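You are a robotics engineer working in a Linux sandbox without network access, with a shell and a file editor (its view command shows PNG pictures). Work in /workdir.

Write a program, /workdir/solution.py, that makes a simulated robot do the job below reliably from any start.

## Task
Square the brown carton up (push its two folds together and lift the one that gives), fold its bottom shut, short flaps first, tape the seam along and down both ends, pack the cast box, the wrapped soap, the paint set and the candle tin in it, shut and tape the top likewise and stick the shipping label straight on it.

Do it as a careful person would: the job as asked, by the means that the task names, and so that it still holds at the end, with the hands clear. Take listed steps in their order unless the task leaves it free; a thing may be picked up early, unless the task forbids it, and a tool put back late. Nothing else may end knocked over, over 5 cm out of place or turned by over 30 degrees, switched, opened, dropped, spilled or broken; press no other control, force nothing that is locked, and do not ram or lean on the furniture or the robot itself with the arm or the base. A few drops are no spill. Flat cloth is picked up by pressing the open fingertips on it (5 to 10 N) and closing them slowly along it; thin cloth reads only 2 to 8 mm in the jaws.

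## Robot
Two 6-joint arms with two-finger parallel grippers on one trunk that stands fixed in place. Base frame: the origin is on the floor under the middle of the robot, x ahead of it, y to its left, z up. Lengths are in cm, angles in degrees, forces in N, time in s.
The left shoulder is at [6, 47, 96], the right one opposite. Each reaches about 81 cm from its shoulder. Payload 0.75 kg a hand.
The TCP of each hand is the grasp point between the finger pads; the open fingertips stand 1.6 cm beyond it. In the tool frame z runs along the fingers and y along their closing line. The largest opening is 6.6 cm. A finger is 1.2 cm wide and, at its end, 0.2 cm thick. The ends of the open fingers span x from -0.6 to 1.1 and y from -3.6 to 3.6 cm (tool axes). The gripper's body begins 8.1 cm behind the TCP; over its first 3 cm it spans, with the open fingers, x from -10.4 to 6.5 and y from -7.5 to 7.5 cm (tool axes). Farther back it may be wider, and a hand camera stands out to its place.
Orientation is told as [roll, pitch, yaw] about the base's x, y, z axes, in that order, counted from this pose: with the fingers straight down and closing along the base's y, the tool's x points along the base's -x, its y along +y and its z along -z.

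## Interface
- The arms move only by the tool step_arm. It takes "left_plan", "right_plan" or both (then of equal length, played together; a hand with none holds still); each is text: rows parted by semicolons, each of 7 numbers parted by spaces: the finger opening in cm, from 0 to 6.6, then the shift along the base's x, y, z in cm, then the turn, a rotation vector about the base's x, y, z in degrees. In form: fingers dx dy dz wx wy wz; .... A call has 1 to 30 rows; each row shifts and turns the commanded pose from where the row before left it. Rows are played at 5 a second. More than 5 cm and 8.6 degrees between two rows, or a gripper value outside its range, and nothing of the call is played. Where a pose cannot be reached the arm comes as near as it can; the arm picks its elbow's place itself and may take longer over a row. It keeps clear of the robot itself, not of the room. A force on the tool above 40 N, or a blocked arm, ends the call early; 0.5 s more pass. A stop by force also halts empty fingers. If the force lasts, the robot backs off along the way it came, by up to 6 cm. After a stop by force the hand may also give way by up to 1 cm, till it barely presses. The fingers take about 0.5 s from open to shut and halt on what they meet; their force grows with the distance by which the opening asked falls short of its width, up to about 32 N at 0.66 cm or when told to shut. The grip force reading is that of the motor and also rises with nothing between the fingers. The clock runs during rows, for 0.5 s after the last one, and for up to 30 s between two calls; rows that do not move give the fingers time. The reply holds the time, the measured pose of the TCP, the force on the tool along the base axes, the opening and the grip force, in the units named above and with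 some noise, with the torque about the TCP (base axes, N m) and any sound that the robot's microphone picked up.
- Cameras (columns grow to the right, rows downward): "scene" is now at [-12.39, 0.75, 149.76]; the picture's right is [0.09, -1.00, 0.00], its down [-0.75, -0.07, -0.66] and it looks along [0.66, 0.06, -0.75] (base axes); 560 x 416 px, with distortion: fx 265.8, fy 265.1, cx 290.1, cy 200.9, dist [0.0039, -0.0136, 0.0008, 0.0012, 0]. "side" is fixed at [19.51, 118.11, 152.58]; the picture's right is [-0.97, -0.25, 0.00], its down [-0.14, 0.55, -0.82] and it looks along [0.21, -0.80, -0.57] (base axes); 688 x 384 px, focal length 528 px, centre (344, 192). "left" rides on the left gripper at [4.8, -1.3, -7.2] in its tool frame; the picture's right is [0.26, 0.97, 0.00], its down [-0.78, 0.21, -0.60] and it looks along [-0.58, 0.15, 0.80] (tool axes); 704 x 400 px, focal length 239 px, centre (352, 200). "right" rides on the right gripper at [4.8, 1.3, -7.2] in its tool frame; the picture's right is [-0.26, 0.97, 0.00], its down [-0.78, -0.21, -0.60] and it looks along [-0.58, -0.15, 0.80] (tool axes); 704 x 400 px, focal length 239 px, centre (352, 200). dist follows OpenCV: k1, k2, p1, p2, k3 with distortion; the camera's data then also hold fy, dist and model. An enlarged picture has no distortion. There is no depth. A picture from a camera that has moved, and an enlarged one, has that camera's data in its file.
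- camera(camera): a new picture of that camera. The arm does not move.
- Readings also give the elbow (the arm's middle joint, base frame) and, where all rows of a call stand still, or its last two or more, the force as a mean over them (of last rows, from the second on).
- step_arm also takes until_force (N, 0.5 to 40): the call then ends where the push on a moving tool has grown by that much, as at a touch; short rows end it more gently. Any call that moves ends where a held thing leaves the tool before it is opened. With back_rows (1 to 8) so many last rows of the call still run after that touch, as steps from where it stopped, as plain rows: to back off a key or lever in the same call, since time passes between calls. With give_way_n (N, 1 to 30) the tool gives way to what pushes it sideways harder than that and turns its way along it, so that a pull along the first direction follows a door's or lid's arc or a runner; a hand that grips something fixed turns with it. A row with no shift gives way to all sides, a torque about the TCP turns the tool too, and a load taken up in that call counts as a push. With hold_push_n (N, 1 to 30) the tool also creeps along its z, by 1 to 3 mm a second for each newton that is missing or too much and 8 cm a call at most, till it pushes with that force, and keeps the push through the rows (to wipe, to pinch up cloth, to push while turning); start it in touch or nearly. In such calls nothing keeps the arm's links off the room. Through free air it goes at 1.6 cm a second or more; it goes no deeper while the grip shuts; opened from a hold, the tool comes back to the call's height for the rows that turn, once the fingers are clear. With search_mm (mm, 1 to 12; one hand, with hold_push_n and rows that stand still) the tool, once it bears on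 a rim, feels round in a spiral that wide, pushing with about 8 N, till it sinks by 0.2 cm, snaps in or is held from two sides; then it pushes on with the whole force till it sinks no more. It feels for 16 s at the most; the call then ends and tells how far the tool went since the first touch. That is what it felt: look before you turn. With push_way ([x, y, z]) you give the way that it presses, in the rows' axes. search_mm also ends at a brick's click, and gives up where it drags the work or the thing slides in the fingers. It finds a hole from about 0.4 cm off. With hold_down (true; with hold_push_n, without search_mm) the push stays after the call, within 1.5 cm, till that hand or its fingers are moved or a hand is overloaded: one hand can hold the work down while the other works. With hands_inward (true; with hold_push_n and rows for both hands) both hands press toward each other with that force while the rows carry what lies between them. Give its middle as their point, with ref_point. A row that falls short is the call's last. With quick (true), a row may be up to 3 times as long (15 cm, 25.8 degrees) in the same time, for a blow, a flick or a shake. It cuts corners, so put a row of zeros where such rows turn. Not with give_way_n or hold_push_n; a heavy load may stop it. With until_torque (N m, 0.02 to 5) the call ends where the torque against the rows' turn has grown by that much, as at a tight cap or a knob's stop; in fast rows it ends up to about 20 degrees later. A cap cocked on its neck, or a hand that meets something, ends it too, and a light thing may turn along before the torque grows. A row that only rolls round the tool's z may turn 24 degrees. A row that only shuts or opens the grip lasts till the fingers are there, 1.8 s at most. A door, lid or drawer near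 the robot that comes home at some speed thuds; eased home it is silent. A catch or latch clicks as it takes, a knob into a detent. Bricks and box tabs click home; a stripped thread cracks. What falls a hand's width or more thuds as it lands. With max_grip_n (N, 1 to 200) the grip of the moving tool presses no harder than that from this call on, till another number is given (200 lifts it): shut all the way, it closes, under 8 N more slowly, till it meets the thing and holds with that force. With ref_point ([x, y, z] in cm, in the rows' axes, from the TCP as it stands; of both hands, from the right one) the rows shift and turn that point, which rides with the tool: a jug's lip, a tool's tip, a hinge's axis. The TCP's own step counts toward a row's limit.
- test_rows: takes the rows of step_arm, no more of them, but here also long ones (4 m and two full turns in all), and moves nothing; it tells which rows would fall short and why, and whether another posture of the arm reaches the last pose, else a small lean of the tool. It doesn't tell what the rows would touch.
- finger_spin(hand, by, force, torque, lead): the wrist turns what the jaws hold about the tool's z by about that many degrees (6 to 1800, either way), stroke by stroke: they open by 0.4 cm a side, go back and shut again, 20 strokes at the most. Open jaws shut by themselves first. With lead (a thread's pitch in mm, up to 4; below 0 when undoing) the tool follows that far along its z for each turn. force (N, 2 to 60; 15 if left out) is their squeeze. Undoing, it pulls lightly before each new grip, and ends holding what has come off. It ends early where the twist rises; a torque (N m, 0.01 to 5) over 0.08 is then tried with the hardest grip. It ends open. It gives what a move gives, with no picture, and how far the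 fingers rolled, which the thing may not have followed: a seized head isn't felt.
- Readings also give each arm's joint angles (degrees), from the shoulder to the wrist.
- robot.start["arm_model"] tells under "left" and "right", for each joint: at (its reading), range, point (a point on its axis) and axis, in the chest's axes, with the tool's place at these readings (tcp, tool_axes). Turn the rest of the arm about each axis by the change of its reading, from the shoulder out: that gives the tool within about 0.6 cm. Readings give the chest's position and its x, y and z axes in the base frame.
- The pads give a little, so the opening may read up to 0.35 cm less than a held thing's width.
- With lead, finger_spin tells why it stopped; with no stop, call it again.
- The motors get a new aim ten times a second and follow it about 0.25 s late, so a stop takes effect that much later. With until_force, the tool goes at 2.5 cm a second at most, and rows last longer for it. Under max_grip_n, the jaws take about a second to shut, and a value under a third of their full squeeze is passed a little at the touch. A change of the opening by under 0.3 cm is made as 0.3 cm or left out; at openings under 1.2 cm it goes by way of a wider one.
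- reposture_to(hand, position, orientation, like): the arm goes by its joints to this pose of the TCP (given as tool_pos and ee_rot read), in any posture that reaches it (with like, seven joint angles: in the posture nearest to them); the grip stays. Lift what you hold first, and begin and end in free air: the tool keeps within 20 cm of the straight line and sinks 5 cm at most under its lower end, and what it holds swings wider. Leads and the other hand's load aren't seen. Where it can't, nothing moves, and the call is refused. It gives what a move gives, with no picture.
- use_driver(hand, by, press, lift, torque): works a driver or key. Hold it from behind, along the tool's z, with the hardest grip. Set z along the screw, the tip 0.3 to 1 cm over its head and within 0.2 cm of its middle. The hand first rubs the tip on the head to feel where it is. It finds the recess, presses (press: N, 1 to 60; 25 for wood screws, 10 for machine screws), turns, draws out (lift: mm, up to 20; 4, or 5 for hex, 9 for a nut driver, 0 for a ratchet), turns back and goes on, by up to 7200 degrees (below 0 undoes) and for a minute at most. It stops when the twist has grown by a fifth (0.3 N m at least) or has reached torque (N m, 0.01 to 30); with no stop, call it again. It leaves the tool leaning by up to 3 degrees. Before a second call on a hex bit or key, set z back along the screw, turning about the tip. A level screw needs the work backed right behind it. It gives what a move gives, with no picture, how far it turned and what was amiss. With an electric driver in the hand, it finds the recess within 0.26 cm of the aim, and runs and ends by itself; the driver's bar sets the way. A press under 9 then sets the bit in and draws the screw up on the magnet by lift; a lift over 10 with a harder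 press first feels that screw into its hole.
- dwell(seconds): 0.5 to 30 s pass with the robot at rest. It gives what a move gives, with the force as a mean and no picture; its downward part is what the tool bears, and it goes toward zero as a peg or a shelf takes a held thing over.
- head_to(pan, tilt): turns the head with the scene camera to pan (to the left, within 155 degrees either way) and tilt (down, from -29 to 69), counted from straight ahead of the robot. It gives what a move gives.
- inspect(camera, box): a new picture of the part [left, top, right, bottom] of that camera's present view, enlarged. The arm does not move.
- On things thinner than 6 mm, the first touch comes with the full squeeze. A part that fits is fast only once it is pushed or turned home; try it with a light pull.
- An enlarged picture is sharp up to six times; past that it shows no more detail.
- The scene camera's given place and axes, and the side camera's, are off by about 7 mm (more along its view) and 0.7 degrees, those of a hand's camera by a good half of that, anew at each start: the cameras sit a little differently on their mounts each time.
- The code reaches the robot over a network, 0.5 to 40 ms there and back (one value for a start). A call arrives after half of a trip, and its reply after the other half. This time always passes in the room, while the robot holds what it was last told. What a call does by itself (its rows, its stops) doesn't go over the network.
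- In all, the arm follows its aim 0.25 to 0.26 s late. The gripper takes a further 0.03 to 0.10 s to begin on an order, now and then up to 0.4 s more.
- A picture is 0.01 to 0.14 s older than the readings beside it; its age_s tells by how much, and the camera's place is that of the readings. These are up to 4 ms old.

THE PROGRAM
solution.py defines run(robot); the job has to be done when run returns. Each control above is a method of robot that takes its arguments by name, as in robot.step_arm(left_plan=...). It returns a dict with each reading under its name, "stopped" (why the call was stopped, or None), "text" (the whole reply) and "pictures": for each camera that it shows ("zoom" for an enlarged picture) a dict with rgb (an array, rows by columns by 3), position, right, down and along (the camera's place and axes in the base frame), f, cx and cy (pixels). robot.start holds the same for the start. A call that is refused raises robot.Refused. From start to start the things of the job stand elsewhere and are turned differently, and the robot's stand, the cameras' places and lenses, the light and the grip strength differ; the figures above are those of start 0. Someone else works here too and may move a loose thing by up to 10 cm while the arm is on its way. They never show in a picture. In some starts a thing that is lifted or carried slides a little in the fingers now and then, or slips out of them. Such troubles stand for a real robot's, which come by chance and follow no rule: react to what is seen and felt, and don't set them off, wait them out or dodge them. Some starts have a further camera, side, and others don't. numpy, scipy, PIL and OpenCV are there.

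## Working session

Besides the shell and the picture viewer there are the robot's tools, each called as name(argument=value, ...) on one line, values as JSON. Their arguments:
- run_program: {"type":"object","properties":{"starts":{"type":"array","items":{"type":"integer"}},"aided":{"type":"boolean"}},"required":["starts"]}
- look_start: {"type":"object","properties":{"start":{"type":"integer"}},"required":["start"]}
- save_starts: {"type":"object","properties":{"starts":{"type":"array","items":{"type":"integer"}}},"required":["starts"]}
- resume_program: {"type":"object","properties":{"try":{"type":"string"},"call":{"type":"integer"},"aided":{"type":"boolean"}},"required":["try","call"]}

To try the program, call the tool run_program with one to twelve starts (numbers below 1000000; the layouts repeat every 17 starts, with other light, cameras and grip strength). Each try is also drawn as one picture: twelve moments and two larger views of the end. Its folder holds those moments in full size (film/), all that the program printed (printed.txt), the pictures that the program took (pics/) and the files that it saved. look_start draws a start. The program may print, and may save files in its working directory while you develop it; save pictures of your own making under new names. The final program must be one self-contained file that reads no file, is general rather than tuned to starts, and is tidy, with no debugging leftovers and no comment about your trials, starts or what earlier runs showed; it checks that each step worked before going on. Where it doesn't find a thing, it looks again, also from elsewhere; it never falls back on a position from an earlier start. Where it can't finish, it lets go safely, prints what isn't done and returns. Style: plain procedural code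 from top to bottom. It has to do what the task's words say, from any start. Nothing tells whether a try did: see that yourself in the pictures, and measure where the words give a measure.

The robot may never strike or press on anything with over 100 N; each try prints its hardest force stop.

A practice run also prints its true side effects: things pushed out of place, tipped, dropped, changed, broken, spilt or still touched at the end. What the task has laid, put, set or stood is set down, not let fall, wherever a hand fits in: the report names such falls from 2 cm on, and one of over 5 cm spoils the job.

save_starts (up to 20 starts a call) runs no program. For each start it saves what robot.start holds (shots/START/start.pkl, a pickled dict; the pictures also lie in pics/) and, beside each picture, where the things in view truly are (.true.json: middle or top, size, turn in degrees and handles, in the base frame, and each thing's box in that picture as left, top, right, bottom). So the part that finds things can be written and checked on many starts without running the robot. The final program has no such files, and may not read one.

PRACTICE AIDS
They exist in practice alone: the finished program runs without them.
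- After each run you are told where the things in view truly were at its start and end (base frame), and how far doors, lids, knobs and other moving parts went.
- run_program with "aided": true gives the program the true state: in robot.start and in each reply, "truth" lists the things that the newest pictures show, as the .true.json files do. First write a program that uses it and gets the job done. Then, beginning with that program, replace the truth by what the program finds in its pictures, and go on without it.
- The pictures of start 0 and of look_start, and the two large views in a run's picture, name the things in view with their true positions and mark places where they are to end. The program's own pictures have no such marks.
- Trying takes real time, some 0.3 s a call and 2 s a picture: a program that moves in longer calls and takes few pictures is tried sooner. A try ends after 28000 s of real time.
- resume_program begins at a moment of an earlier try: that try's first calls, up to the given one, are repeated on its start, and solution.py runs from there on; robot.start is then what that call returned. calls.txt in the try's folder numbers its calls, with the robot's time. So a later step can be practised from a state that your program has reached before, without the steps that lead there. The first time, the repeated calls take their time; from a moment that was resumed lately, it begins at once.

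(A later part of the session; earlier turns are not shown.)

run_program(starts=[1040,1057,1074,1091,1108,1125,1037,1054,1071,1043], aided=true)

```text
start 1040: the program ran to its end; ended at 349 s after 155 calls; force stops 0; side effects: order carton back bottom is still touched; order carton front bottom is still touched; picture: runs/099_start1040/film.png
truly, at the start (base frame, cm): brown carton middle [39.5, -15.3, 74.2], turned -64.0 degrees; cast box middle [30.8, 26.5, 75.5], turned 46.0 degrees; brown carton inside top [35.7, -17.2, 81.8], turned -64.0 degrees; wrapped soap middle [28.6, 10.8, 75.3], turned -73.0 degrees; paint set middle [23.4, -33.4, 75.6], turned -103.0 degrees; candle tin middle [41.3, 27.5, 75.8], turned -148.0 degrees; shipping label middle [40.7, 11.0, 81.5], turned -126.0 degrees; brown carton left wall middle [37.9, -12.2, 74.8], turned to 2.0 degrees (shut 90.0, open 0.0); brown carton left bottom flap middle [30.5, -15.7, 74.8], turned to 0.0 degrees (shut 90.0, open 0.0); brown carton front bottom flap middle [31.7, -19.1, 74.2], turned to 0.0 degrees (shut 90.0, open 0.0); brown carton back wall middle [46.0, -28.8, 75.1], turned to 178.0 degrees (shut 90.0, open 0.0); brown carton back bottom flap middle [38.2, -32.6, 75.1], turned to 0.0 degrees (shut 90.0, open 0.0); brown carton left top flap middle [45.4, -8.6, 74.8], turned to 0.0 degrees (shut 90.0, open 0.0); label feeder middle [42.8, 9.5, 77.7], turned -126.0 degrees; brown carton front top flap middle [47.2, -11.6, 74.2], turned to 0.0 degrees (shut 90.0, open 0.0); brown carton back top flap middle [53.7, -25.1, 75.1], turned to 0.0 degrees (shut 90.0, open 0.0)
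truly, at the end (base frame, cm): brown carton middle [32.2, -16.4, 86.4], turned -20.0 degrees; cast box middle [30.8, 26.5, 75.5], turned 46.0 degrees; brown carton inside top [34.9, -9.2, 90.6], turned -20.0 degrees; wrapped soap middle [28.6, 10.8, 75.3], turned -73.0 degrees; paint set middle [22.4, -36.9, 75.6], turned -120.0 degrees; candle tin middle [41.3, 27.5, 75.8], turned -148.0 degrees; shipping label middle [40.7, 11.0, 81.5], turned -126.0 degrees; brown carton left bottom flap middle [28.0, -6.7, 89.8], turned to 105.7 degrees (shut 90.0, open 0.0); brown carton left wall middle [24.6, -5.3, 86.4], turned to 88.8 degrees (shut 90.0, open 0.0); brown carton front bottom flap middle [33.6, -12.8, 91.1], turned to 91.0 degrees (shut 90.0, open 0.0); brown carton back bottom flap middle [36.5, -5.7, 91.2], turned to 89.6 degrees (shut 90.0, open 0.0); brown carton back wall middle [37.8, -2.1, 86.4], turned to 91.2 degrees (shut 90.0, open 0.0); brown carton right bottom flap middle [42.0, -11.7, 90.2], turned to 98.7 degrees (shut 90.0, open 0.0); brown carton left top flap middle [24.6, -5.4, 78.1], turned to 1.2 degrees (shut 90.0, open 0.0); brown carton right wall middle [45.5, -13.1, 86.4], turned to 88.8 degrees (shut 90.0, open 0.0); brown carton back top flap middle [37.8, -2.1, 77.8], turned to 0.8 degrees (shut 90.0, open 0.0)
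truly, parts that move: brown carton left wall turns from 90 (shut) to 0 (open) degrees: 2 at the start, 2 to 135 on the way, 88.8 at the end; brown carton left bottom flap turns from 90 (shut) to 0 (open) degrees: 0 at the start, -0.5 to 168 on the way, 105.7 at the end; brown carton front bottom flap turns from 90 (shut) to 0 (open) degrees: 0 at the start, -0.7 to 91 on the way, 91 at the end; brown carton back wall turns from 90 (shut) to 0 (open) degrees: 178 at the start, 45 to 178 on the way, 91.2 at the end; brown carton back bottom flap turns from 90 (shut) to 0 (open) degrees: 0 at the start, -1.1 to 90.7 on the way, 89.6 at the end; brown carton left top flap turns from 90 (shut) to 0 (open) degrees: 0 at the start, 0 to 5.7 on the way, 1.2 at the end; brown carton front top flap turns from 90 (shut) to 0 (open) degrees: 0 at the start, -2 to 0.8 on the way, 0.3 at the end; brown carton back top flap turns from 90 (shut) to 0 (open) degrees: 0 at the start, -2.5 to 1.2 on the way, 0.8 at the end

start 1057: the program ran to its end; ended at 279 s after 117 calls; force stops 0; side effects: order carton back bottom is still touched; order carton front bottom is still touched; picture: runs/099_start1057/film.png
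truly, at the start (base frame, cm): brown carton middle [39.5, -15.3, 74.2], turned -64.0 degrees; cast box middle [30.8, 26.5, 75.5], turned 46.0 degrees; brown carton inside top [35.7, -17.2, 81.8], turned -64.0 degrees; wrapped soap middle [28.6, 10.8, 75.3], turned -73.0 degrees; paint set middle [23.4, -33.4, 75.6], turned -103.0 degrees; candle tin middle [41.3, 27.5, 75.8], turned -148.0 degrees; shipping label middle [40.7, 11.0, 81.5], turned -126.0 degrees; label feeder middle [42.8, 9.5, 77.7], turned -126.0 degrees; brown carton front bottom flap middle [31.7, -19.1, 74.2], turned to 0.0 degrees (shut 90.0, open 0.0); brown carton left bottom flap middle [30.5, -15.7, 74.8], turned to 0.0 degrees (shut 90.0, open 0.0); brown carton back bottom flap middle [38.2, -32.6, 75.1], turned to 0.0 degrees (shut 90.0, open 0.0); brown carton left wall middle [37.9, -12.2, 74.8], turned to 2.0 degrees (shut 90.0, open 0.0); brown carton back wall middle [46.0, -28.8, 75.1], turned to 178.0 degrees (shut 90.0, open 0.0); brown carton left top flap middle [45.4, -8.6, 74.8], turned to 0.0 degrees (shut 90.0, open 0.0); brown carton front top flap middle [47.2, -11.6, 74.2], turned to 0.0 degrees (shut 90.0, open 0.0); brown carton back top flap middle [53.7, -25.1, 75.1], turned to 0.0 degrees (shut 90.0, open 0.0)
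truly, at the end (base frame, cm): brown carton middle [34.1, -17.7, 86.4], turned -18.0 degrees; cast box middle [30.8, 26.5, 75.5], turned 46.0 degrees; brown carton inside top [36.6, -10.4, 90.6], turned -18.0 degrees; wrapped soap middle [28.6, 10.8, 75.3], turned -73.0 degrees; paint set middle [23.4, -33.4, 75.6], turned -103.0 degrees; candle tin middle [41.3, 27.5, 75.8], turned -148.0 degrees; shipping label middle [40.7, 11.0, 81.5], turned -126.0 degrees; brown carton left bottom flap middle [29.5, -8.0, 89.9], turned to 103.6 degrees (shut 90.0, open 0.0); brown carton left wall middle [26.0, -6.8, 86.4], turned to 90.1 degrees (shut 90.0, open 0.0); brown carton front bottom flap middle [35.4, -14.0, 91.1], turned to 91.2 degrees (shut 90.0, open 0.0); brown carton back bottom flap middle [37.8, -6.7, 91.2], turned to 89.4 degrees (shut 90.0, open 0.0); brown carton back wall middle [39.0, -3.1, 86.4], turned to 89.9 degrees (shut 90.0, open 0.0); brown carton right bottom flap middle [43.7, -12.7, 89.9], turned to 104.7 degrees (shut 90.0, open 0.0); brown carton left top flap middle [26.0, -6.8, 78.1], turned to 1.3 degrees (shut 90.0, open 0.0); brown carton right wall middle [47.2, -13.9, 86.4], turned to 90.1 degrees (shut 90.0, open 0.0); brown carton back top flap middle [39.0, -3.1, 77.8], turned to 0.6 degrees (shut 90.0, open 0.0)
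truly, parts that move: brown carton front bottom flap turns from 90 (shut) to 0 (open) degrees: 0 at the start, -1.4 to 91.2 on the way, 91.2 at the end; brown carton left bottom flap turns from 90 (shut) to 0 (open) degrees: 0 at the start, -0.4 to 168.5 on the way, 103.6 at the end; brown carton back bottom flap turns from 90 (shut) to 0 (open) degrees: 0 at the start, 0 to 91 on the way, 89.4 at the end; brown carton left wall turns from 90 (shut) to 0 (open) degrees: 2 at the start, 2 to 135 on the way, 90.1 at the end; brown carton back wall turns from 90 (shut) to 0 (open) degrees: 178 at the start, 45 to 178 on the way, 89.9 at the end; brown carton left top flap turns from 90 (shut) to 0 (open) degrees: 0 at the start, 0 to 2 on the way, 1.3 at the end; brown carton front top flap turns from 90 (shut) to 0 (open) degrees: 0 at the start, -0.7 to 1.1 on the way, 0.1 at the end; brown carton back top flap turns from 90 (shut) to 0 (open) degrees: 0 at the start, -0.3 to 1.3 on the way, 0.6 at the end

start 1074: the program ran to its end; ended at 476 s after 210 calls; force stops 0; side effects: order carton back bottom is still touched; order carton front bottom is still touched; picture: runs/099_start1074/film.png
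truly, at the start (base frame, cm): brown carton middle [39.5, -15.3, 74.2], turned -64.0 degrees; cast box middle [30.8, 26.5, 75.5], turned 46.0 degrees; brown carton inside top [35.7, -17.2, 81.8], turned -64.0 degrees; wrapped soap middle [28.6, 10.8, 75.3], turned -73.0 degrees; paint set middle [23.4, -33.4, 75.6], turned -103.0 degrees; candle tin middle [41.3, 27.5, 75.8], turned -148.0 degrees; shipping label middle [40.7, 11.0, 81.5], turned -126.0 degrees; label feeder middle [42.8, 9.5, 77.7], turned -126.0 degrees; brown carton back bottom flap middle [38.2, -32.6, 75.1], turned to 0.0 degrees (shut 90.0, open 0.0); brown carton back wall middle [46.0, -28.8, 75.1], turned to 178.0 degrees (shut 90.0, open 0.0); brown carton front bottom flap middle [31.7, -19.1, 74.2], turned to 0.0 degrees (shut 90.0, open 0.0); brown carton left bottom flap middle [30.5, -15.7, 74.8], turned to 0.0 degrees (shut 90.0, open 0.0); brown carton left wall middle [37.9, -12.2, 74.8], turned to 2.0 degrees (shut 90.0, open 0.0); brown carton back top flap middle [53.7, -25.1, 75.1], turned to 0.0 degrees (shut 90.0, open 0.0); brown carton front top flap middle [47.2, -11.6, 74.2], turned to 0.0 degrees (shut 90.0, open 0.0); brown carton left top flap middle [45.4, -8.6, 74.8], turned to 0.0 degrees (shut 90.0, open 0.0)
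truly, at the end (base frame, cm): brown carton middle [32.5, -16.3, 86.4], turned -22.0 degrees; cast box middle [30.8, 26.5, 75.5], turned 46.0 degrees; brown carton inside top [35.4, -9.2, 90.6], turned -22.0 degrees; wrapped soap middle [28.6, 10.8, 75.3], turned -73.0 degrees; paint set middle [23.2, -33.4, 75.6], turned -101.0 degrees; candle tin middle [41.3, 27.5, 75.8], turned -148.0 degrees; shipping label middle [40.7, 11.0, 81.5], turned -126.0 degrees; brown carton left bottom flap middle [28.5, -6.4, 90.1], turned to 101.2 degrees (shut 90.0, open 0.0); brown carton left wall middle [25.1, -5.0, 86.4], turned to 90.1 degrees (shut 90.0, open 0.0); brown carton front bottom flap middle [34.0, -12.8, 91.1], turned to 91.1 degrees (shut 90.0, open 0.0); brown carton back bottom flap middle [36.9, -5.6, 91.2], turned to 89.4 degrees (shut 90.0, open 0.0); brown carton right bottom flap middle [42.3, -12.0, 90.0], turned to 102.1 degrees (shut 90.0, open 0.0); brown carton back wall middle [38.3, -2.1, 86.4], turned to 89.9 degrees (shut 90.0, open 0.0); brown carton left top flap middle [25.5, -5.1, 78.2], turned to 6.6 degrees (shut 90.0, open 0.0); brown carton right wall middle [45.8, -13.4, 86.4], turned to 90.1 degrees (shut 90.0, open 0.0); brown carton front top flap middle [32.5, -16.3, 77.8], turned to 0.0 degrees (shut 90.0, open 0.0)
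truly, parts that move: brown carton back bottom flap turns from 90 (shut) to 0 (open) degrees: 0 at the start, 0 to 90.9 on the way, 89.4 at the end; brown carton back wall turns from 90 (shut) to 0 (open) degrees: 178 at the start, 45 to 178 on the way, 89.9 at the end; brown carton front bottom flap turns from 90 (shut) to 0 (open) degrees: 0 at the start, 0 to 91.1 on the way, 91.1 at the end; brown carton left bottom flap turns from 90 (shut) to 0 (open) degrees: 0 at the start, -1.2 to 167.9 on the way, 101.2 at the end; brown carton left wall turns from 90 (shut) to 0 (open) degrees: 2 at the start, 2 to 135 on the way, 90.1 at the end; brown carton back top flap turns from 90 (shut) to 0 (open) degrees: 0 at the start, -12 to 0.8 on the way, 0.5 at the end; brown carton front top flap turns from 90 (shut) to 0 (open) degrees: 0 at the start, -1 to 1.9 on the way, 0 at the end; brown carton left top flap turns from 90 (shut) to 0 (open) degrees: 0 at the start, -0.1 to 18.1 on the way, 6.6 at the end

start 1091: the program ran to its end; ended at 348 s after 152 calls; force stops 0; side effects: order carton back bottom is still touched; order carton front bottom is still touched; picture: runs/099_start1091/film.png
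truly, at the start (base frame, cm): brown carton middle [39.5, -15.3, 74.2], turned -64.0 degrees; cast box middle [30.8, 26.5, 75.5], turned 46.0 degrees; brown carton inside top [35.7, -17.2, 81.8], turned -64.0 degrees; wrapped soap middle [28.6, 10.8, 75.3], turned -73.0 degrees; paint set middle [23.4, -33.4, 75.6], turned -103.0 degrees; candle tin middle [41.3, 27.5, 75.8], turned -148.0 degrees; shipping label middle [40.7, 11.0, 81.5], turned -126.0 degrees; label feeder middle [42.8, 9.5, 77.7], turned -126.0 degrees; brown carton left wall middle [37.9, -12.2, 74.8], turned to 2.0 degrees (shut 90.0, open 0.0); brown carton left bottom flap middle [30.5, -15.7, 74.8], turned to 0.0 degrees (shut 90.0, open 0.0); brown carton front bottom flap middle [31.7, -19.1, 74.2], turned to 0.0 degrees (shut 90.0, open 0.0); brown carton back wall middle [46.0, -28.8, 75.1], turned to 178.0 degrees (shut 90.0, open 0.0); brown carton back bottom flap middle [38.2, -32.6, 75.1], turned to 0.0 degrees (shut 90.0, open 0.0); brown carton left top flap middle [45.4, -8.6, 74.8], turned to 0.0 degrees (shut 90.0, open 0.0); brown carton front top flap middle [47.2, -11.6, 74.2], turned to 0.0 degrees (shut 90.0, open 0.0); brown carton back top flap middle [53.7, -25.1, 75.1], turned to 0.0 degrees (shut 90.0, open 0.0)
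truly, at the end (base frame, cm): brown carton middle [32.2, -16.1, 86.4], turned -22.0 degrees; cast box middle [30.8, 26.5, 75.5], turned 46.0 degrees; brown carton inside top [35.1, -9.0, 90.6], turned -22.0 degrees; wrapped soap middle [28.6, 10.8, 75.3], turned -73.0 degrees; paint set middle [23.4, -33.4, 75.6], turned -103.0 degrees; candle tin middle [41.3, 27.5, 75.8], turned -148.0 degrees; shipping label middle [40.7, 11.0, 81.5], turned -126.0 degrees; brown carton left bottom flap middle [28.2, -6.2, 90.0], turned to 102.3 degrees (shut 90.0, open 0.0); brown carton left wall middle [24.8, -4.7, 86.4], turned to 89.9 degrees (shut 90.0, open 0.0); brown carton front bottom flap middle [33.6, -12.6, 91.1], turned to 91.1 degrees (shut 90.0, open 0.0); brown carton back bottom flap middle [36.6, -5.4, 91.2], turned to 89.7 degrees (shut 90.0, open 0.0); brown carton back wall middle [38.0, -1.9, 86.4], turned to 90.1 degrees (shut 90.0, open 0.0); brown carton right bottom flap middle [42.0, -11.8, 90.0], turned to 101.9 degrees (shut 90.0, open 0.0); brown carton left top flap middle [24.8, -4.8, 78.1], turned to 1.2 degrees (shut 90.0, open 0.0); brown carton right wall middle [45.5, -13.2, 86.4], turned to 89.9 degrees (shut 90.0, open 0.0); brown carton back top flap middle [38.0, -1.9, 77.8], turned to 1.1 degrees (shut 90.0, open 0.0)
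truly, parts that move: brown carton left wall turns from 90 (shut) to 0 (open) degrees: 2 at the start, 2 to 135.1 on the way, 89.9 at the end; brown carton left bottom flap turns from 90 (shut) to 0 (open) degrees: 0 at the start, -0.8 to 169.6 on the way, 102.3 at the end; brown carton front bottom flap turns from 90 (shut) to 0 (open) degrees: 0 at the start, 0 to 91.1 on the way, 91.1 at the end; brown carton back wall turns from 90 (shut) to 0 (open) degrees: 178 at the start, 45 to 178 on the way, 90.1 at the end; brown carton back bottom flap turns from 90 (shut) to 0 (open) degrees: 0 at the start, 0 to 90.9 on the way, 89.7 at the end; brown carton left top flap turns from 90 (shut) to 0 (open) degrees: 0 at the start, 0 to 12.9 on the way, 1.2 at the end; brown carton front top flap turns from 90 (shut) to 0 (open) degrees: 0 at the start, -2.1 to 0.4 on the way, 0.4 at the end; brown carton back top flap turns from 90 (shut) to 0 (open) degrees: 0 at the start, -7.9 to 1.3 on the way, 1.1 at the end

start 1108: the program ran to its end; ended at 378 s after 169 calls; force stops 0; side effects: order carton back bottom is still touched; order carton front bottom is still touched; picture: runs/099_start1108/film.png
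truly, at the start (base frame, cm): brown carton middle [39.5, -15.3, 74.2], turned -64.0 degrees; cast box middle [30.8, 26.5, 75.5], turned 46.0 degrees; brown carton inside top [35.7, -17.2, 81.8], turned -64.0 degrees; wrapped soap middle [28.6, 10.8, 75.3], turned -73.0 degrees; paint set middle [23.4, -33.4, 75.6], turned -103.0 degrees; candle tin middle [41.3, 27.5, 75.8], turned -148.0 degrees; shipping label middle [40.7, 11.0, 81.5], turned -126.0 degrees; brown carton front bottom flap middle [31.7, -19.1, 74.2], turned to 0.0 degrees (shut 90.0, open 0.0); brown carton left bottom flap middle [30.5, -15.7, 74.8], turned to 0.0 degrees (shut 90.0, open 0.0); brown carton back bottom flap middle [38.2, -32.6, 75.1], turned to 0.0 degrees (shut 90.0, open 0.0); brown carton left wall middle [37.9, -12.2, 74.8], turned to 2.0 degrees (shut 90.0, open 0.0); brown carton back wall middle [46.0, -28.8, 75.1], turned to 178.0 degrees (shut 90.0, open 0.0); brown carton right bottom flap middle [40.1, -35.6, 74.4], turned to -0.0 degrees (shut 90.0, open 0.0); label feeder middle [42.8, 9.5, 77.7], turned -126.0 degrees; brown carton left top flap middle [45.4, -8.6, 74.8], turned to 0.0 degrees (shut 90.0, open 0.0); brown carton front top flap middle [47.2, -11.6, 74.2], turned to 0.0 degrees (shut 90.0, open 0.0)
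truly, at the end (base frame, cm): brown carton middle [32.7, -16.5, 86.4], turned -19.0 degrees; cast box middle [30.8, 26.5, 75.5], turned 46.0 degrees; brown carton inside top [35.2, -9.2, 90.6], turned -19.0 degrees; wrapped soap middle [28.6, 10.8, 75.3], turned -73.0 degrees; paint set middle [22.4, -36.6, 75.6], turned -117.0 degrees; candle tin middle [41.3, 27.5, 75.8], turned -148.0 degrees; shipping label middle [40.7, 11.0, 81.5], turned -126.0 degrees; brown carton left bottom flap middle [28.2, -6.8, 90.2], turned to 99.9 degrees (shut 90.0, open 0.0); brown carton left wall middle [24.6, -5.6, 86.4], turned to 89.8 degrees (shut 90.0, open 0.0); brown carton front bottom flap middle [33.9, -12.8, 91.1], turned to 90.9 degrees (shut 90.0, open 0.0); brown carton back bottom flap middle [36.4, -5.5, 91.3], turned to 89.1 degrees (shut 90.0, open 0.0); brown carton back wall middle [37.7, -1.9, 86.4], turned to 90.2 degrees (shut 90.0, open 0.0); brown carton right bottom flap middle [42.2, -11.6, 90.2], turned to 99.5 degrees (shut 90.0, open 0.0); brown carton left top flap middle [24.7, -5.6, 78.2], turned to 1.2 degrees (shut 90.0, open 0.0); brown carton right wall middle [45.8, -12.8, 86.4], turned to 89.8 degrees (shut 90.0, open 0.0); brown carton front top flap middle [32.7, -16.4, 77.8], turned to 0.3 degrees (shut 90.0, open 0.0)
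truly, parts that move: brown carton front bottom flap turns from 90 (shut) to 0 (open) degrees: 0 at the start, 0 to 91 on the way, 90.9 at the end; brown carton left bottom flap turns from 90 (shut) to 0 (open) degrees: 0 at the start, -0.7 to 172 on the way, 99.9 at the end; brown carton back bottom flap turns from 90 (shut) to 0 (open) degrees: 0 at the start, 0 to 90.9 on the way, 89.1 at the end; brown carton left wall turns from 90 (shut) to 0 (open) degrees: 2 at the start, 2 to 135 on the way, 89.8 at the end; brown carton back wall turns from 90 (shut) to 0 (open) degrees: 178 at the start, 45 to 178 on the way, 90.2 at the end; brown carton right bottom flap turns from 90 (shut) to 0 (open) degrees: -0 at the start, -1.1 to 167 on the way, 99.5 at the end; brown carton left top flap turns from 90 (shut) to 0 (open) degrees: 0 at the start, 0 to 10.1 on the way, 1.2 at the end; brown carton front top flap turns from 90 (shut) to 0 (open) degrees: 0 at the start, -1.3 to 0.5 on the way, 0.3 at the end

start 1125: the program ran to its end; ended at 347 s after 152 calls; force stops 0; side effects: order carton back bottom is still touched; order carton front bottom is still touched; picture: runs/099_start1125/film.png
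truly, at the start (base frame, cm): brown carton middle [39.5, -15.3, 74.2], turned -64.0 degrees; cast box middle [30.8, 26.5, 75.5], turned 46.0 degrees; brown carton inside top [35.7, -17.2, 81.8], turned -64.0 degrees; wrapped soap middle [28.6, 10.8, 75.3], turned -73.0 degrees; paint set middle [23.4, -33.4, 75.6], turned -103.0 degrees; candle tin middle [41.3, 27.5, 75.8], turned -148.0 degrees; shipping label middle [40.7, 11.0, 81.5], turned -126.0 degrees; label feeder middle [42.8, 9.5, 77.7], turned -126.0 degrees; brown carton front bottom flap middle [31.7, -19.1, 74.2], turned to 0.0 degrees (shut 90.0, open 0.0); brown carton back bottom flap middle [38.2, -32.6, 75.1], turned to 0.0 degrees (shut 90.0, open 0.0); brown carton left bottom flap middle [30.5, -15.7, 74.8], turned to 0.0 degrees (shut 90.0, open 0.0); brown carton back wall middle [46.0, -28.8, 75.1], turned to 178.0 degrees (shut 90.0, open 0.0); brown carton left wall middle [37.9, -12.2, 74.8], turned to 2.0 degrees (shut 90.0, open 0.0); brown carton right bottom flap middle [40.1, -35.6, 74.4], turned to -0.0 degrees (shut 90.0, open 0.0); brown carton right wall middle [47.5, -32.0, 74.4], turned to 2.0 degrees (shut 90.0, open 0.0); brown carton left top flap middle [45.4, -8.6, 74.8], turned to 0.0 degrees (shut 90.0, open 0.0)
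truly, at the end (base frame, cm): brown carton middle [32.2, -15.9, 86.4], turned -20.0 degrees; cast box middle [30.8, 26.5, 75.5], turned 46.0 degrees; brown carton inside top [34.9, -8.7, 90.6], turned -20.0 degrees; wrapped soap middle [28.6, 10.8, 75.3], turned -73.0 degrees; paint set middle [23.0, -34.9, 75.6], turned -109.0 degrees; candle tin middle [41.3, 27.5, 75.8], turned -148.0 degrees; shipping label middle [40.9, 12.0, 81.5], turned -123.0 degrees; brown carton left bottom flap middle [28.0, -6.2, 90.0], turned to 102.9 degrees (shut 90.0, open 0.0); brown carton left wall middle [24.5, -4.9, 86.4], turned to 89.2 degrees (shut 90.0, open 0.0); brown carton front bottom flap middle [33.6, -12.3, 91.1], turned to 91.0 degrees (shut 90.0, open 0.0); brown carton back bottom flap middle [36.4, -5.1, 91.3], turned to 89.3 degrees (shut 90.0, open 0.0); brown carton back wall middle [37.7, -1.6, 86.4], turned to 90.8 degrees (shut 90.0, open 0.0); brown carton right bottom flap middle [42.0, -11.3, 90.2], turned to 98.8 degrees (shut 90.0, open 0.0); brown carton left top flap middle [24.6, -4.9, 78.1], turned to 1.2 degrees (shut 90.0, open 0.0); brown carton right wall middle [45.5, -12.6, 86.4], turned to 89.2 degrees (shut 90.0, open 0.0); brown carton back top flap middle [37.7, -1.7, 77.8], turned to 1.4 degrees (shut 90.0, open 0.0)
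truly, parts that move: brown carton front bottom flap turns from 90 (shut) to 0 (open) degrees: 0 at the start, 0 to 91 on the way, 91 at the end; brown carton back bottom flap turns from 90 (shut) to 0 (open) degrees: 0 at the start, -1.2 to 90.8 on the way, 89.3 at the end; brown carton left bottom flap turns from 90 (shut) to 0 (open) degrees: 0 at the start, -0.7 to 170.6 on the way, 102.9 at the end; brown carton back wall turns from 90 (shut) to 0 (open) degrees: 178 at the start, 45 to 178 on the way, 90.8 at the end; brown carton left wall turns from 90 (shut) to 0 (open) degrees: 2 at the start, 2 to 135 on the way, 89.2 at the end; brown carton right bottom flap turns from 90 (shut) to 0 (open) degrees: -0 at the start, -1.4 to 168 on the way, 98.8 at the end; brown carton right wall turns from 90 (shut) to 0 (open) degrees: 2 at the start, 2 to 135 on the way, 89.2 at the end; brown carton left top flap turns from 90 (shut) to 0 (open) degrees: 0 at the start, -0.1 to 12.5 on the way, 1.2 at the end

start 1037: the program ran to its end; ended at 248 s after 125 calls; force stops 0; side effects: order carton back bottom is still touched; order carton front bottom is still touched; picture: runs/099_start1037/film.png
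truly, at the start (base frame, cm): brown carton middle [42.9, 10.0, 74.2], turned -78.0 degrees; cast box middle [39.6, 32.8, 75.5], turned -108.0 degrees; brown carton inside top [38.8, 9.1, 81.8], turned -78.0 degrees; wrapped soap middle [47.6, 32.6, 75.3], turned -90.0 degrees; paint set middle [39.3, -26.5, 75.6], turned -86.0 degrees; candle tin middle [38.5, 43.7, 75.8], turned -109.0 degrees; shipping label middle [62.8, 43.6, 81.5], turned -102.0 degrees; brown carton back bottom flap middle [37.5, -6.5, 75.1], turned to 0.0 degrees (shut 90.0, open 0.0); brown carton back wall middle [45.9, -4.7, 75.1], turned to 178.0 degrees (shut 90.0, open 0.0); brown carton front bottom flap middle [34.4, 8.2, 74.2], turned to 0.0 degrees (shut 90.0, open 0.0); brown carton left bottom flap middle [34.1, 11.7, 74.8], turned to 0.0 degrees (shut 90.0, open 0.0); brown carton left wall middle [42.2, 13.4, 74.8], turned to 2.0 degrees (shut 90.0, open 0.0); brown carton back top flap middle [54.4, -3.0, 75.1], turned to 0.0 degrees (shut 90.0, open 0.0); brown carton front top flap middle [51.3, 11.7, 74.2], turned to 0.0 degrees (shut 90.0, open 0.0); brown carton left top flap middle [50.3, 15.1, 74.8], turned to 0.0 degrees (shut 90.0, open 0.0); label feeder middle [65.3, 43.1, 77.7], turned -102.0 degrees
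truly, at the end (base frame, cm): brown carton middle [39.1, -13.9, 86.4], turned -21.0 degrees; cast box middle [39.6, 32.8, 75.5], turned -108.0 degrees; brown carton inside top [41.8, -6.7, 90.6], turned -21.0 degrees; wrapped soap middle [47.6, 32.6, 75.3], turned -90.0 degrees; paint set middle [39.3, -26.5, 75.6], turned -86.0 degrees; candle tin middle [38.5, 43.7, 75.8], turned -109.0 degrees; shipping label middle [62.8, 43.6, 81.5], turned -102.0 degrees; brown carton left bottom flap middle [35.1, -4.3, 90.2], turned to 98.7 degrees (shut 90.0, open 0.0); brown carton left wall middle [31.6, -2.9, 86.4], turned to 87.8 degrees (shut 90.0, open 0.0); brown carton front bottom flap middle [40.5, -10.3, 91.3], turned to 88.6 degrees (shut 90.0, open 0.0); brown carton back bottom flap middle [43.7, -3.3, 91.4], turned to 87.0 degrees (shut 90.0, open 0.0); brown carton right bottom flap middle [49.1, -9.3, 90.3], turned to 97.4 degrees (shut 90.0, open 0.0); brown carton back wall middle [45.0, 0.3, 86.4], turned to 92.2 degrees (shut 90.0, open 0.0); brown carton left top flap middle [31.6, -2.9, 78.1], turned to -0.0 degrees (shut 90.0, open 0.0); brown carton front top flap middle [39.1, -13.9, 77.8], turned to 0.6 degrees (shut 90.0, open 0.0); brown carton back top flap middle [45.0, 0.2, 77.8], turned to 1.3 degrees (shut 90.0, open 0.0)
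truly, parts that move: brown carton back bottom flap turns from 90 (shut) to 0 (open) degrees: 0 at the start, -1.5 to 90.5 on the way, 87 at the end; brown carton back wall turns from 90 (shut) to 0 (open) degrees: 178 at the start, 45 to 178 on the way, 92.2 at the end; brown carton front bottom flap turns from 90 (shut) to 0 (open) degrees: 0 at the start, -0.7 to 90.6 on the way, 88.6 at the end; brown carton left bottom flap turns from 90 (shut) to 0 (open) degrees: 0 at the start, -0.4 to 169 on the way, 98.7 at the end; brown carton left wall turns from 90 (shut) to 0 (open) degrees: 2 at the start, 2 to 135 on the way, 87.8 at the end; brown carton back top flap turns from 90 (shut) to 0 (open) degrees: 0 at the start, 0 to 1.3 on the way, 1.3 at the end; brown carton front top flap turns from 90 (shut) to 0 (open) degrees: 0 at the start, 0 to 1.3 on the way, 0.6 at the end; brown carton left top flap turns from 90 (shut) to 0 (open) degrees: 0 at the start, 0 to 0 on the way, -0 at the end

start 1054: the program ran to its end; ended at 266 s after 115 calls; force stops 0; side effects: order carton back bottom is still touched; order carton front bottom is still touched; picture: runs/099_start1054/film.png
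truly, at the start (base frame, cm): brown carton middle [42.9, 10.0, 74.2], turned -78.0 degrees; cast box middle [39.6, 32.7, 75.5], turned -108.0 degrees; brown carton inside top [38.8, 9.1, 81.8], turned -78.0 degrees; wrapped soap middle [47.6, 32.6, 75.3], turned -90.0 degrees; paint set middle [39.2, -26.5, 75.6], turned -86.0 degrees; candle tin middle [38.5, 43.7, 75.8], turned -109.0 degrees; shipping label middle [62.8, 43.6, 81.5], turned -102.0 degrees; brown carton back bottom flap middle [37.5, -6.5, 75.1], turned to 0.0 degrees (shut 90.0, open 0.0); brown carton front bottom flap middle [34.4, 8.2, 74.2], turned to 0.0 degrees (shut 90.0, open 0.0); brown carton left bottom flap middle [34.1, 11.7, 74.8], turned to 0.0 degrees (shut 90.0, open 0.0); brown carton back wall middle [45.9, -4.7, 75.1], turned to 178.0 degrees (shut 90.0, open 0.0); brown carton left wall middle [42.2, 13.4, 74.8], turned to 2.0 degrees (shut 90.0, open 0.0); brown carton left top flap middle [50.3, 15.1, 74.8], turned to 0.0 degrees (shut 90.0, open 0.0); brown carton back top flap middle [54.4, -3.0, 75.1], turned to 0.0 degrees (shut 90.0, open 0.0); brown carton front top flap middle [51.3, 11.7, 74.2], turned to 0.0 degrees (shut 90.0, open 0.0)
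truly, at the end (base frame, cm): brown carton middle [38.4, -14.1, 86.4], turned -20.0 degrees; cast box middle [39.6, 32.7, 75.5], turned -108.0 degrees; brown carton inside top [41.1, -6.9, 90.6], turned -20.0 degrees; wrapped soap middle [47.6, 32.6, 75.3], turned -90.0 degrees; paint set middle [39.2, -26.5, 75.6], turned -86.0 degrees; candle tin middle [38.5, 43.7, 75.8], turned -109.0 degrees; shipping label middle [62.8, 43.6, 81.5], turned -102.0 degrees; brown carton left bottom flap middle [34.1, -4.2, 90.2], turned to 99.8 degrees (shut 90.0, open 0.0); brown carton left wall middle [30.5, -2.9, 86.4], turned to 90.6 degrees (shut 90.0, open 0.0); brown carton front bottom flap middle [39.8, -10.5, 91.2], turned to 90.8 degrees (shut 90.0, open 0.0); brown carton back bottom flap middle [42.3, -3.2, 91.3], turned to 88.8 degrees (shut 90.0, open 0.0); brown carton right bottom flap middle [48.0, -9.4, 90.2], turned to 99.6 degrees (shut 90.0, open 0.0); brown carton back wall middle [43.6, 0.4, 86.4], turned to 89.4 degrees (shut 90.0, open 0.0); brown carton left top flap middle [30.5, -2.9, 78.1], turned to -0.0 degrees (shut 90.0, open 0.0); brown carton right wall middle [51.5, -10.7, 86.4], turned to 90.6 degrees (shut 90.0, open 0.0); brown carton back top flap middle [43.5, 0.3, 77.8], turned to 2.3 degrees (shut 90.0, open 0.0)
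truly, parts that move: brown carton back bottom flap turns from 90 (shut) to 0 (open) degrees: 0 at the start, -2.2 to 90.8 on the way, 88.8 at the end; brown carton front bottom flap turns from 90 (shut) to 0 (open) degrees: 0 at the start, -1.5 to 91.1 on the way, 90.8 at the end; brown carton left bottom flap turns from 90 (shut) to 0 (open) degrees: 0 at the start, -1.1 to 170.1 on the way, 99.8 at the end; brown carton back wall turns from 90 (shut) to 0 (open) degrees: 178 at the start, 45 to 178 on the way, 89.4 at the end; brown carton left wall turns from 90 (shut) to 0 (open) degrees: 2 at the start, 2 to 135 on the way, 90.6 at the end; brown carton left top flap turns from 90 (shut) to 0 (open) degrees: 0 at the start, 0 to 0 on the way, -0 at the end; brown carton back top flap turns from 90 (shut) to 0 (open) degrees: 0 at the start, 0 to 2.3 on the way, 2.3 at the end; brown carton front top flap turns from 90 (shut) to 0 (open) degrees: 0 at the start, -0.2 to 0.7 on the way, -0.2 at the end

start 1071: the program ran to its end; ended at 240 s after 106 calls; force stops 0; side effects: order carton back bottom is still touched; order carton front bottom is still touched; picture: runs/099_start1071/film.png
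truly, at the start (base frame, cm): brown carton middle [42.9, 10.0, 74.2], turned -78.0 degrees; cast box middle [39.6, 32.7, 75.5], turned -108.0 degrees; brown carton inside top [38.8, 9.1, 81.8], turned -78.0 degrees; wrapped soap middle [47.6, 32.6, 75.3], turned -90.0 degrees; paint set middle [39.2, -26.5, 75.6], turned -86.0 degrees; candle tin middle [38.5, 43.7, 75.8], turned -109.0 degrees; shipping label middle [62.8, 43.6, 81.5], turned -102.0 degrees; brown carton back bottom flap middle [37.5, -6.5, 75.1], turned to 0.0 degrees (shut 90.0, open 0.0); brown carton front bottom flap middle [34.4, 8.2, 74.2], turned to 0.0 degrees (shut 90.0, open 0.0); brown carton right bottom flap middle [38.6, -9.8, 74.4], turned to -0.0 degrees (shut 90.0, open 0.0); brown carton left bottom flap middle [34.1, 11.7, 74.8], turned to 0.0 degrees (shut 90.0, open 0.0); brown carton back wall middle [45.9, -4.7, 75.1], turned to 178.0 degrees (shut 90.0, open 0.0); brown carton right wall middle [46.7, -8.2, 74.4], turned to 2.0 degrees (shut 90.0, open 0.0); brown carton left wall middle [42.2, 13.4, 74.8], turned to 2.0 degrees (shut 90.0, open 0.0); brown carton back top flap middle [54.4, -3.0, 75.1], turned to 0.0 degrees (shut 90.0, open 0.0); brown carton front top flap middle [51.3, 11.7, 74.2], turned to 0.0 degrees (shut 90.0, open 0.0)
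truly, at the end (base frame, cm): brown carton middle [39.1, -14.0, 86.4], turned -22.0 degrees; cast box middle [39.6, 32.7, 75.5], turned -108.0 degrees; brown carton inside top [42.1, -6.9, 90.6], turned -22.0 degrees; wrapped soap middle [47.6, 32.6, 75.3], turned -90.0 degrees; paint set middle [39.2, -26.5, 75.6], turned -86.0 degrees; candle tin middle [38.5, 43.7, 75.8], turned -109.0 degrees; shipping label middle [62.8, 43.6, 81.5], turned -102.0 degrees; brown carton left bottom flap middle [35.2, -4.0, 90.2], turned to 99.4 degrees (shut 90.0, open 0.0); brown carton left wall middle [31.7, -2.6, 86.4], turned to 90.0 degrees (shut 90.0, open 0.0); brown carton front bottom flap middle [40.6, -10.4, 91.4], turned to 86.8 degrees (shut 90.0, open 0.0); brown carton back bottom flap middle [43.5, -3.3, 91.5], turned to 85.5 degrees (shut 90.0, open 0.0); brown carton right bottom flap middle [48.9, -9.7, 90.3], turned to 98.1 degrees (shut 90.0, open 0.0); brown carton back wall middle [45.0, 0.2, 86.4], turned to 90.0 degrees (shut 90.0, open 0.0); brown carton left top flap middle [31.7, -2.6, 78.1], turned to -0.0 degrees (shut 90.0, open 0.0); brown carton right wall middle [52.4, -11.1, 86.4], turned to 90.0 degrees (shut 90.0, open 0.0); brown carton front top flap middle [39.1, -14.0, 77.8], turned to 0.2 degrees (shut 90.0, open 0.0)
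truly, parts that move: brown carton back bottom flap turns from 90 (shut) to 0 (open) degrees: 0 at the start, 0 to 90.9 on the way, 85.5 at the end; brown carton front bottom flap turns from 90 (shut) to 0 (open) degrees: 0 at the start, 0 to 91 on the way, 86.8 at the end; brown carton right bottom flap turns from 90 (shut) to 0 (open) degrees: -0 at the start, -2.7 to 169.1 on the way, 98.1 at the end; brown carton left bottom flap turns from 90 (shut) to 0 (open) degrees: 0 at the start, -1 to 169.4 on the way, 99.4 at the end; brown carton back wall turns from 90 (shut) to 0 (open) degrees: 178 at the start, 45 to 178 on the way, 90 at the end; brown carton right wall turns from 90 (shut) to 0 (open) degrees: 2 at the start, 2 to 135 on the way, 90 at the end; brown carton left wall turns from 90 (shut) to 0 (open) degrees: 2 at the start, 2 to 135 on the way, 90 at the end; brown carton back top flap turns from 90 (shut) to 0 (open) degrees: 0 at the start, 0 to 0.9 on the way, 0.2 at the end

start 1043: the program ran to its end; ended at 238 s after 107 calls; force stops 0; side effects: order carton back bottom is still touched; order carton front bottom is still touched; picture: runs/099_start1043/film.png
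truly, at the start (base frame, cm): cast box middle [30.8, 13.7, 75.5], turned 31.0 degrees; brown carton inside top [31.3, -2.5, 81.8], turned -90.0 degrees; wrapped soap middle [27.8, 37.5, 75.3], turned 164.0 degrees; paint set middle [24.5, -37.0, 75.6], turned -88.0 degrees; candle tin middle [42.7, 35.5, 75.8], turned -21.0 degrees; shipping label middle [47.5, 23.0, 81.5], turned -90.0 degrees; label feeder middle [50.1, 23.0, 77.7], turned -90.0 degrees; brown carton left wall middle [35.5, 1.0, 74.8], turned to 2.0 degrees (shut 90.0, open 0.0); brown carton back wall middle [35.5, -17.5, 75.1], turned to 178.0 degrees (shut 90.0, open 0.0); brown carton front bottom flap middle [26.9, -2.5, 74.2], turned to 0.0 degrees (shut 90.0, open 0.0); brown carton left bottom flap middle [27.3, 1.0, 74.8], turned to 0.0 degrees (shut 90.0, open 0.0); brown carton back bottom flap middle [26.9, -17.5, 75.1], turned to 0.0 degrees (shut 90.0, open 0.0); brown carton front top flap middle [44.1, -2.5, 74.2], turned to 0.0 degrees (shut 90.0, open 0.0); brown carton left top flap middle [43.7, 1.0, 74.8], turned to 0.0 degrees (shut 90.0, open 0.0); brown carton back top flap middle [44.1, -17.5, 75.1], turned to 0.0 degrees (shut 90.0, open 0.0); leaflet middle [72.9, -10.0, 87.3], turned -90.0 degrees
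truly, at the end (base frame, cm): brown carton middle [32.7, -12.0, 86.4], turned -24.0 degrees; cast box middle [30.9, 14.2, 75.5], turned 29.0 degrees; brown carton inside top [35.8, -4.9, 90.6], turned -24.0 degrees; wrapped soap middle [27.8, 37.5, 75.3], turned 164.0 degrees; paint set middle [24.5, -37.0, 75.6], turned -88.0 degrees; candle tin middle [42.7, 35.5, 75.8], turned -21.0 degrees; shipping label middle [47.5, 23.0, 81.5], turned -90.0 degrees; brown carton left bottom flap middle [29.2, -2.2, 90.1], turned to 101.1 degrees (shut 90.0, open 0.0); brown carton left wall middle [25.8, -0.5, 86.4], turned to 87.8 degrees (shut 90.0, open 0.0); brown carton front bottom flap middle [34.3, -8.5, 91.2], turned to 90.6 degrees (shut 90.0, open 0.0); brown carton back bottom flap middle [37.9, -1.6, 91.3], turned to 89.0 degrees (shut 90.0, open 0.0); brown carton back wall middle [39.4, 1.9, 86.4], turned to 92.2 degrees (shut 90.0, open 0.0); brown carton right bottom flap middle [42.9, -7.9, 90.2], turned to 99.8 degrees (shut 90.0, open 0.0); brown carton left top flap middle [25.8, -0.5, 78.1], turned to -0.0 degrees (shut 90.0, open 0.0); brown carton right wall middle [46.3, -9.5, 86.4], turned to 87.8 degrees (shut 90.0, open 0.0); brown carton front top flap middle [32.7, -12.0, 77.8], turned to 0.2 degrees (shut 90.0, open 0.0)
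truly, parts that move: brown carton left wall turns from 90 (shut) to 0 (open) degrees: 2 at the start, 2 to 135 on the way, 87.8 at the end; brown carton back wall turns from 90 (shut) to 0 (open) degrees: 178 at the start, 45 to 178 on the way, 92.2 at the end; brown carton front bottom flap turns from 90 (shut) to 0 (open) degrees: 0 at the start, 0 to 90.6 on the way, 90.6 at the end; brown carton left bottom flap turns from 90 (shut) to 0 (open) degrees: 0 at the start, -0.8 to 167.9 on the way, 101.1 at the end; brown carton back bottom flap turns from 90 (shut) to 0 (open) degrees: 0 at the start, -0.2 to 90.6 on the way, 89 at the end; brown carton front top flap turns from 90 (shut) to 0 (open) degrees: 0 at the start, -0.2 to 1.2 on the way, 0.2 at the end; brown carton left top flap turns from 90 (shut) to 0 (open) degrees: 0 at the start, 0 to 0 on the way, -0 at the end; brown carton back top flap turns from 90 (shut) to 0 (open) degrees: 0 at the start, 0 to 1.2 on the way, 0.4 at the end
```

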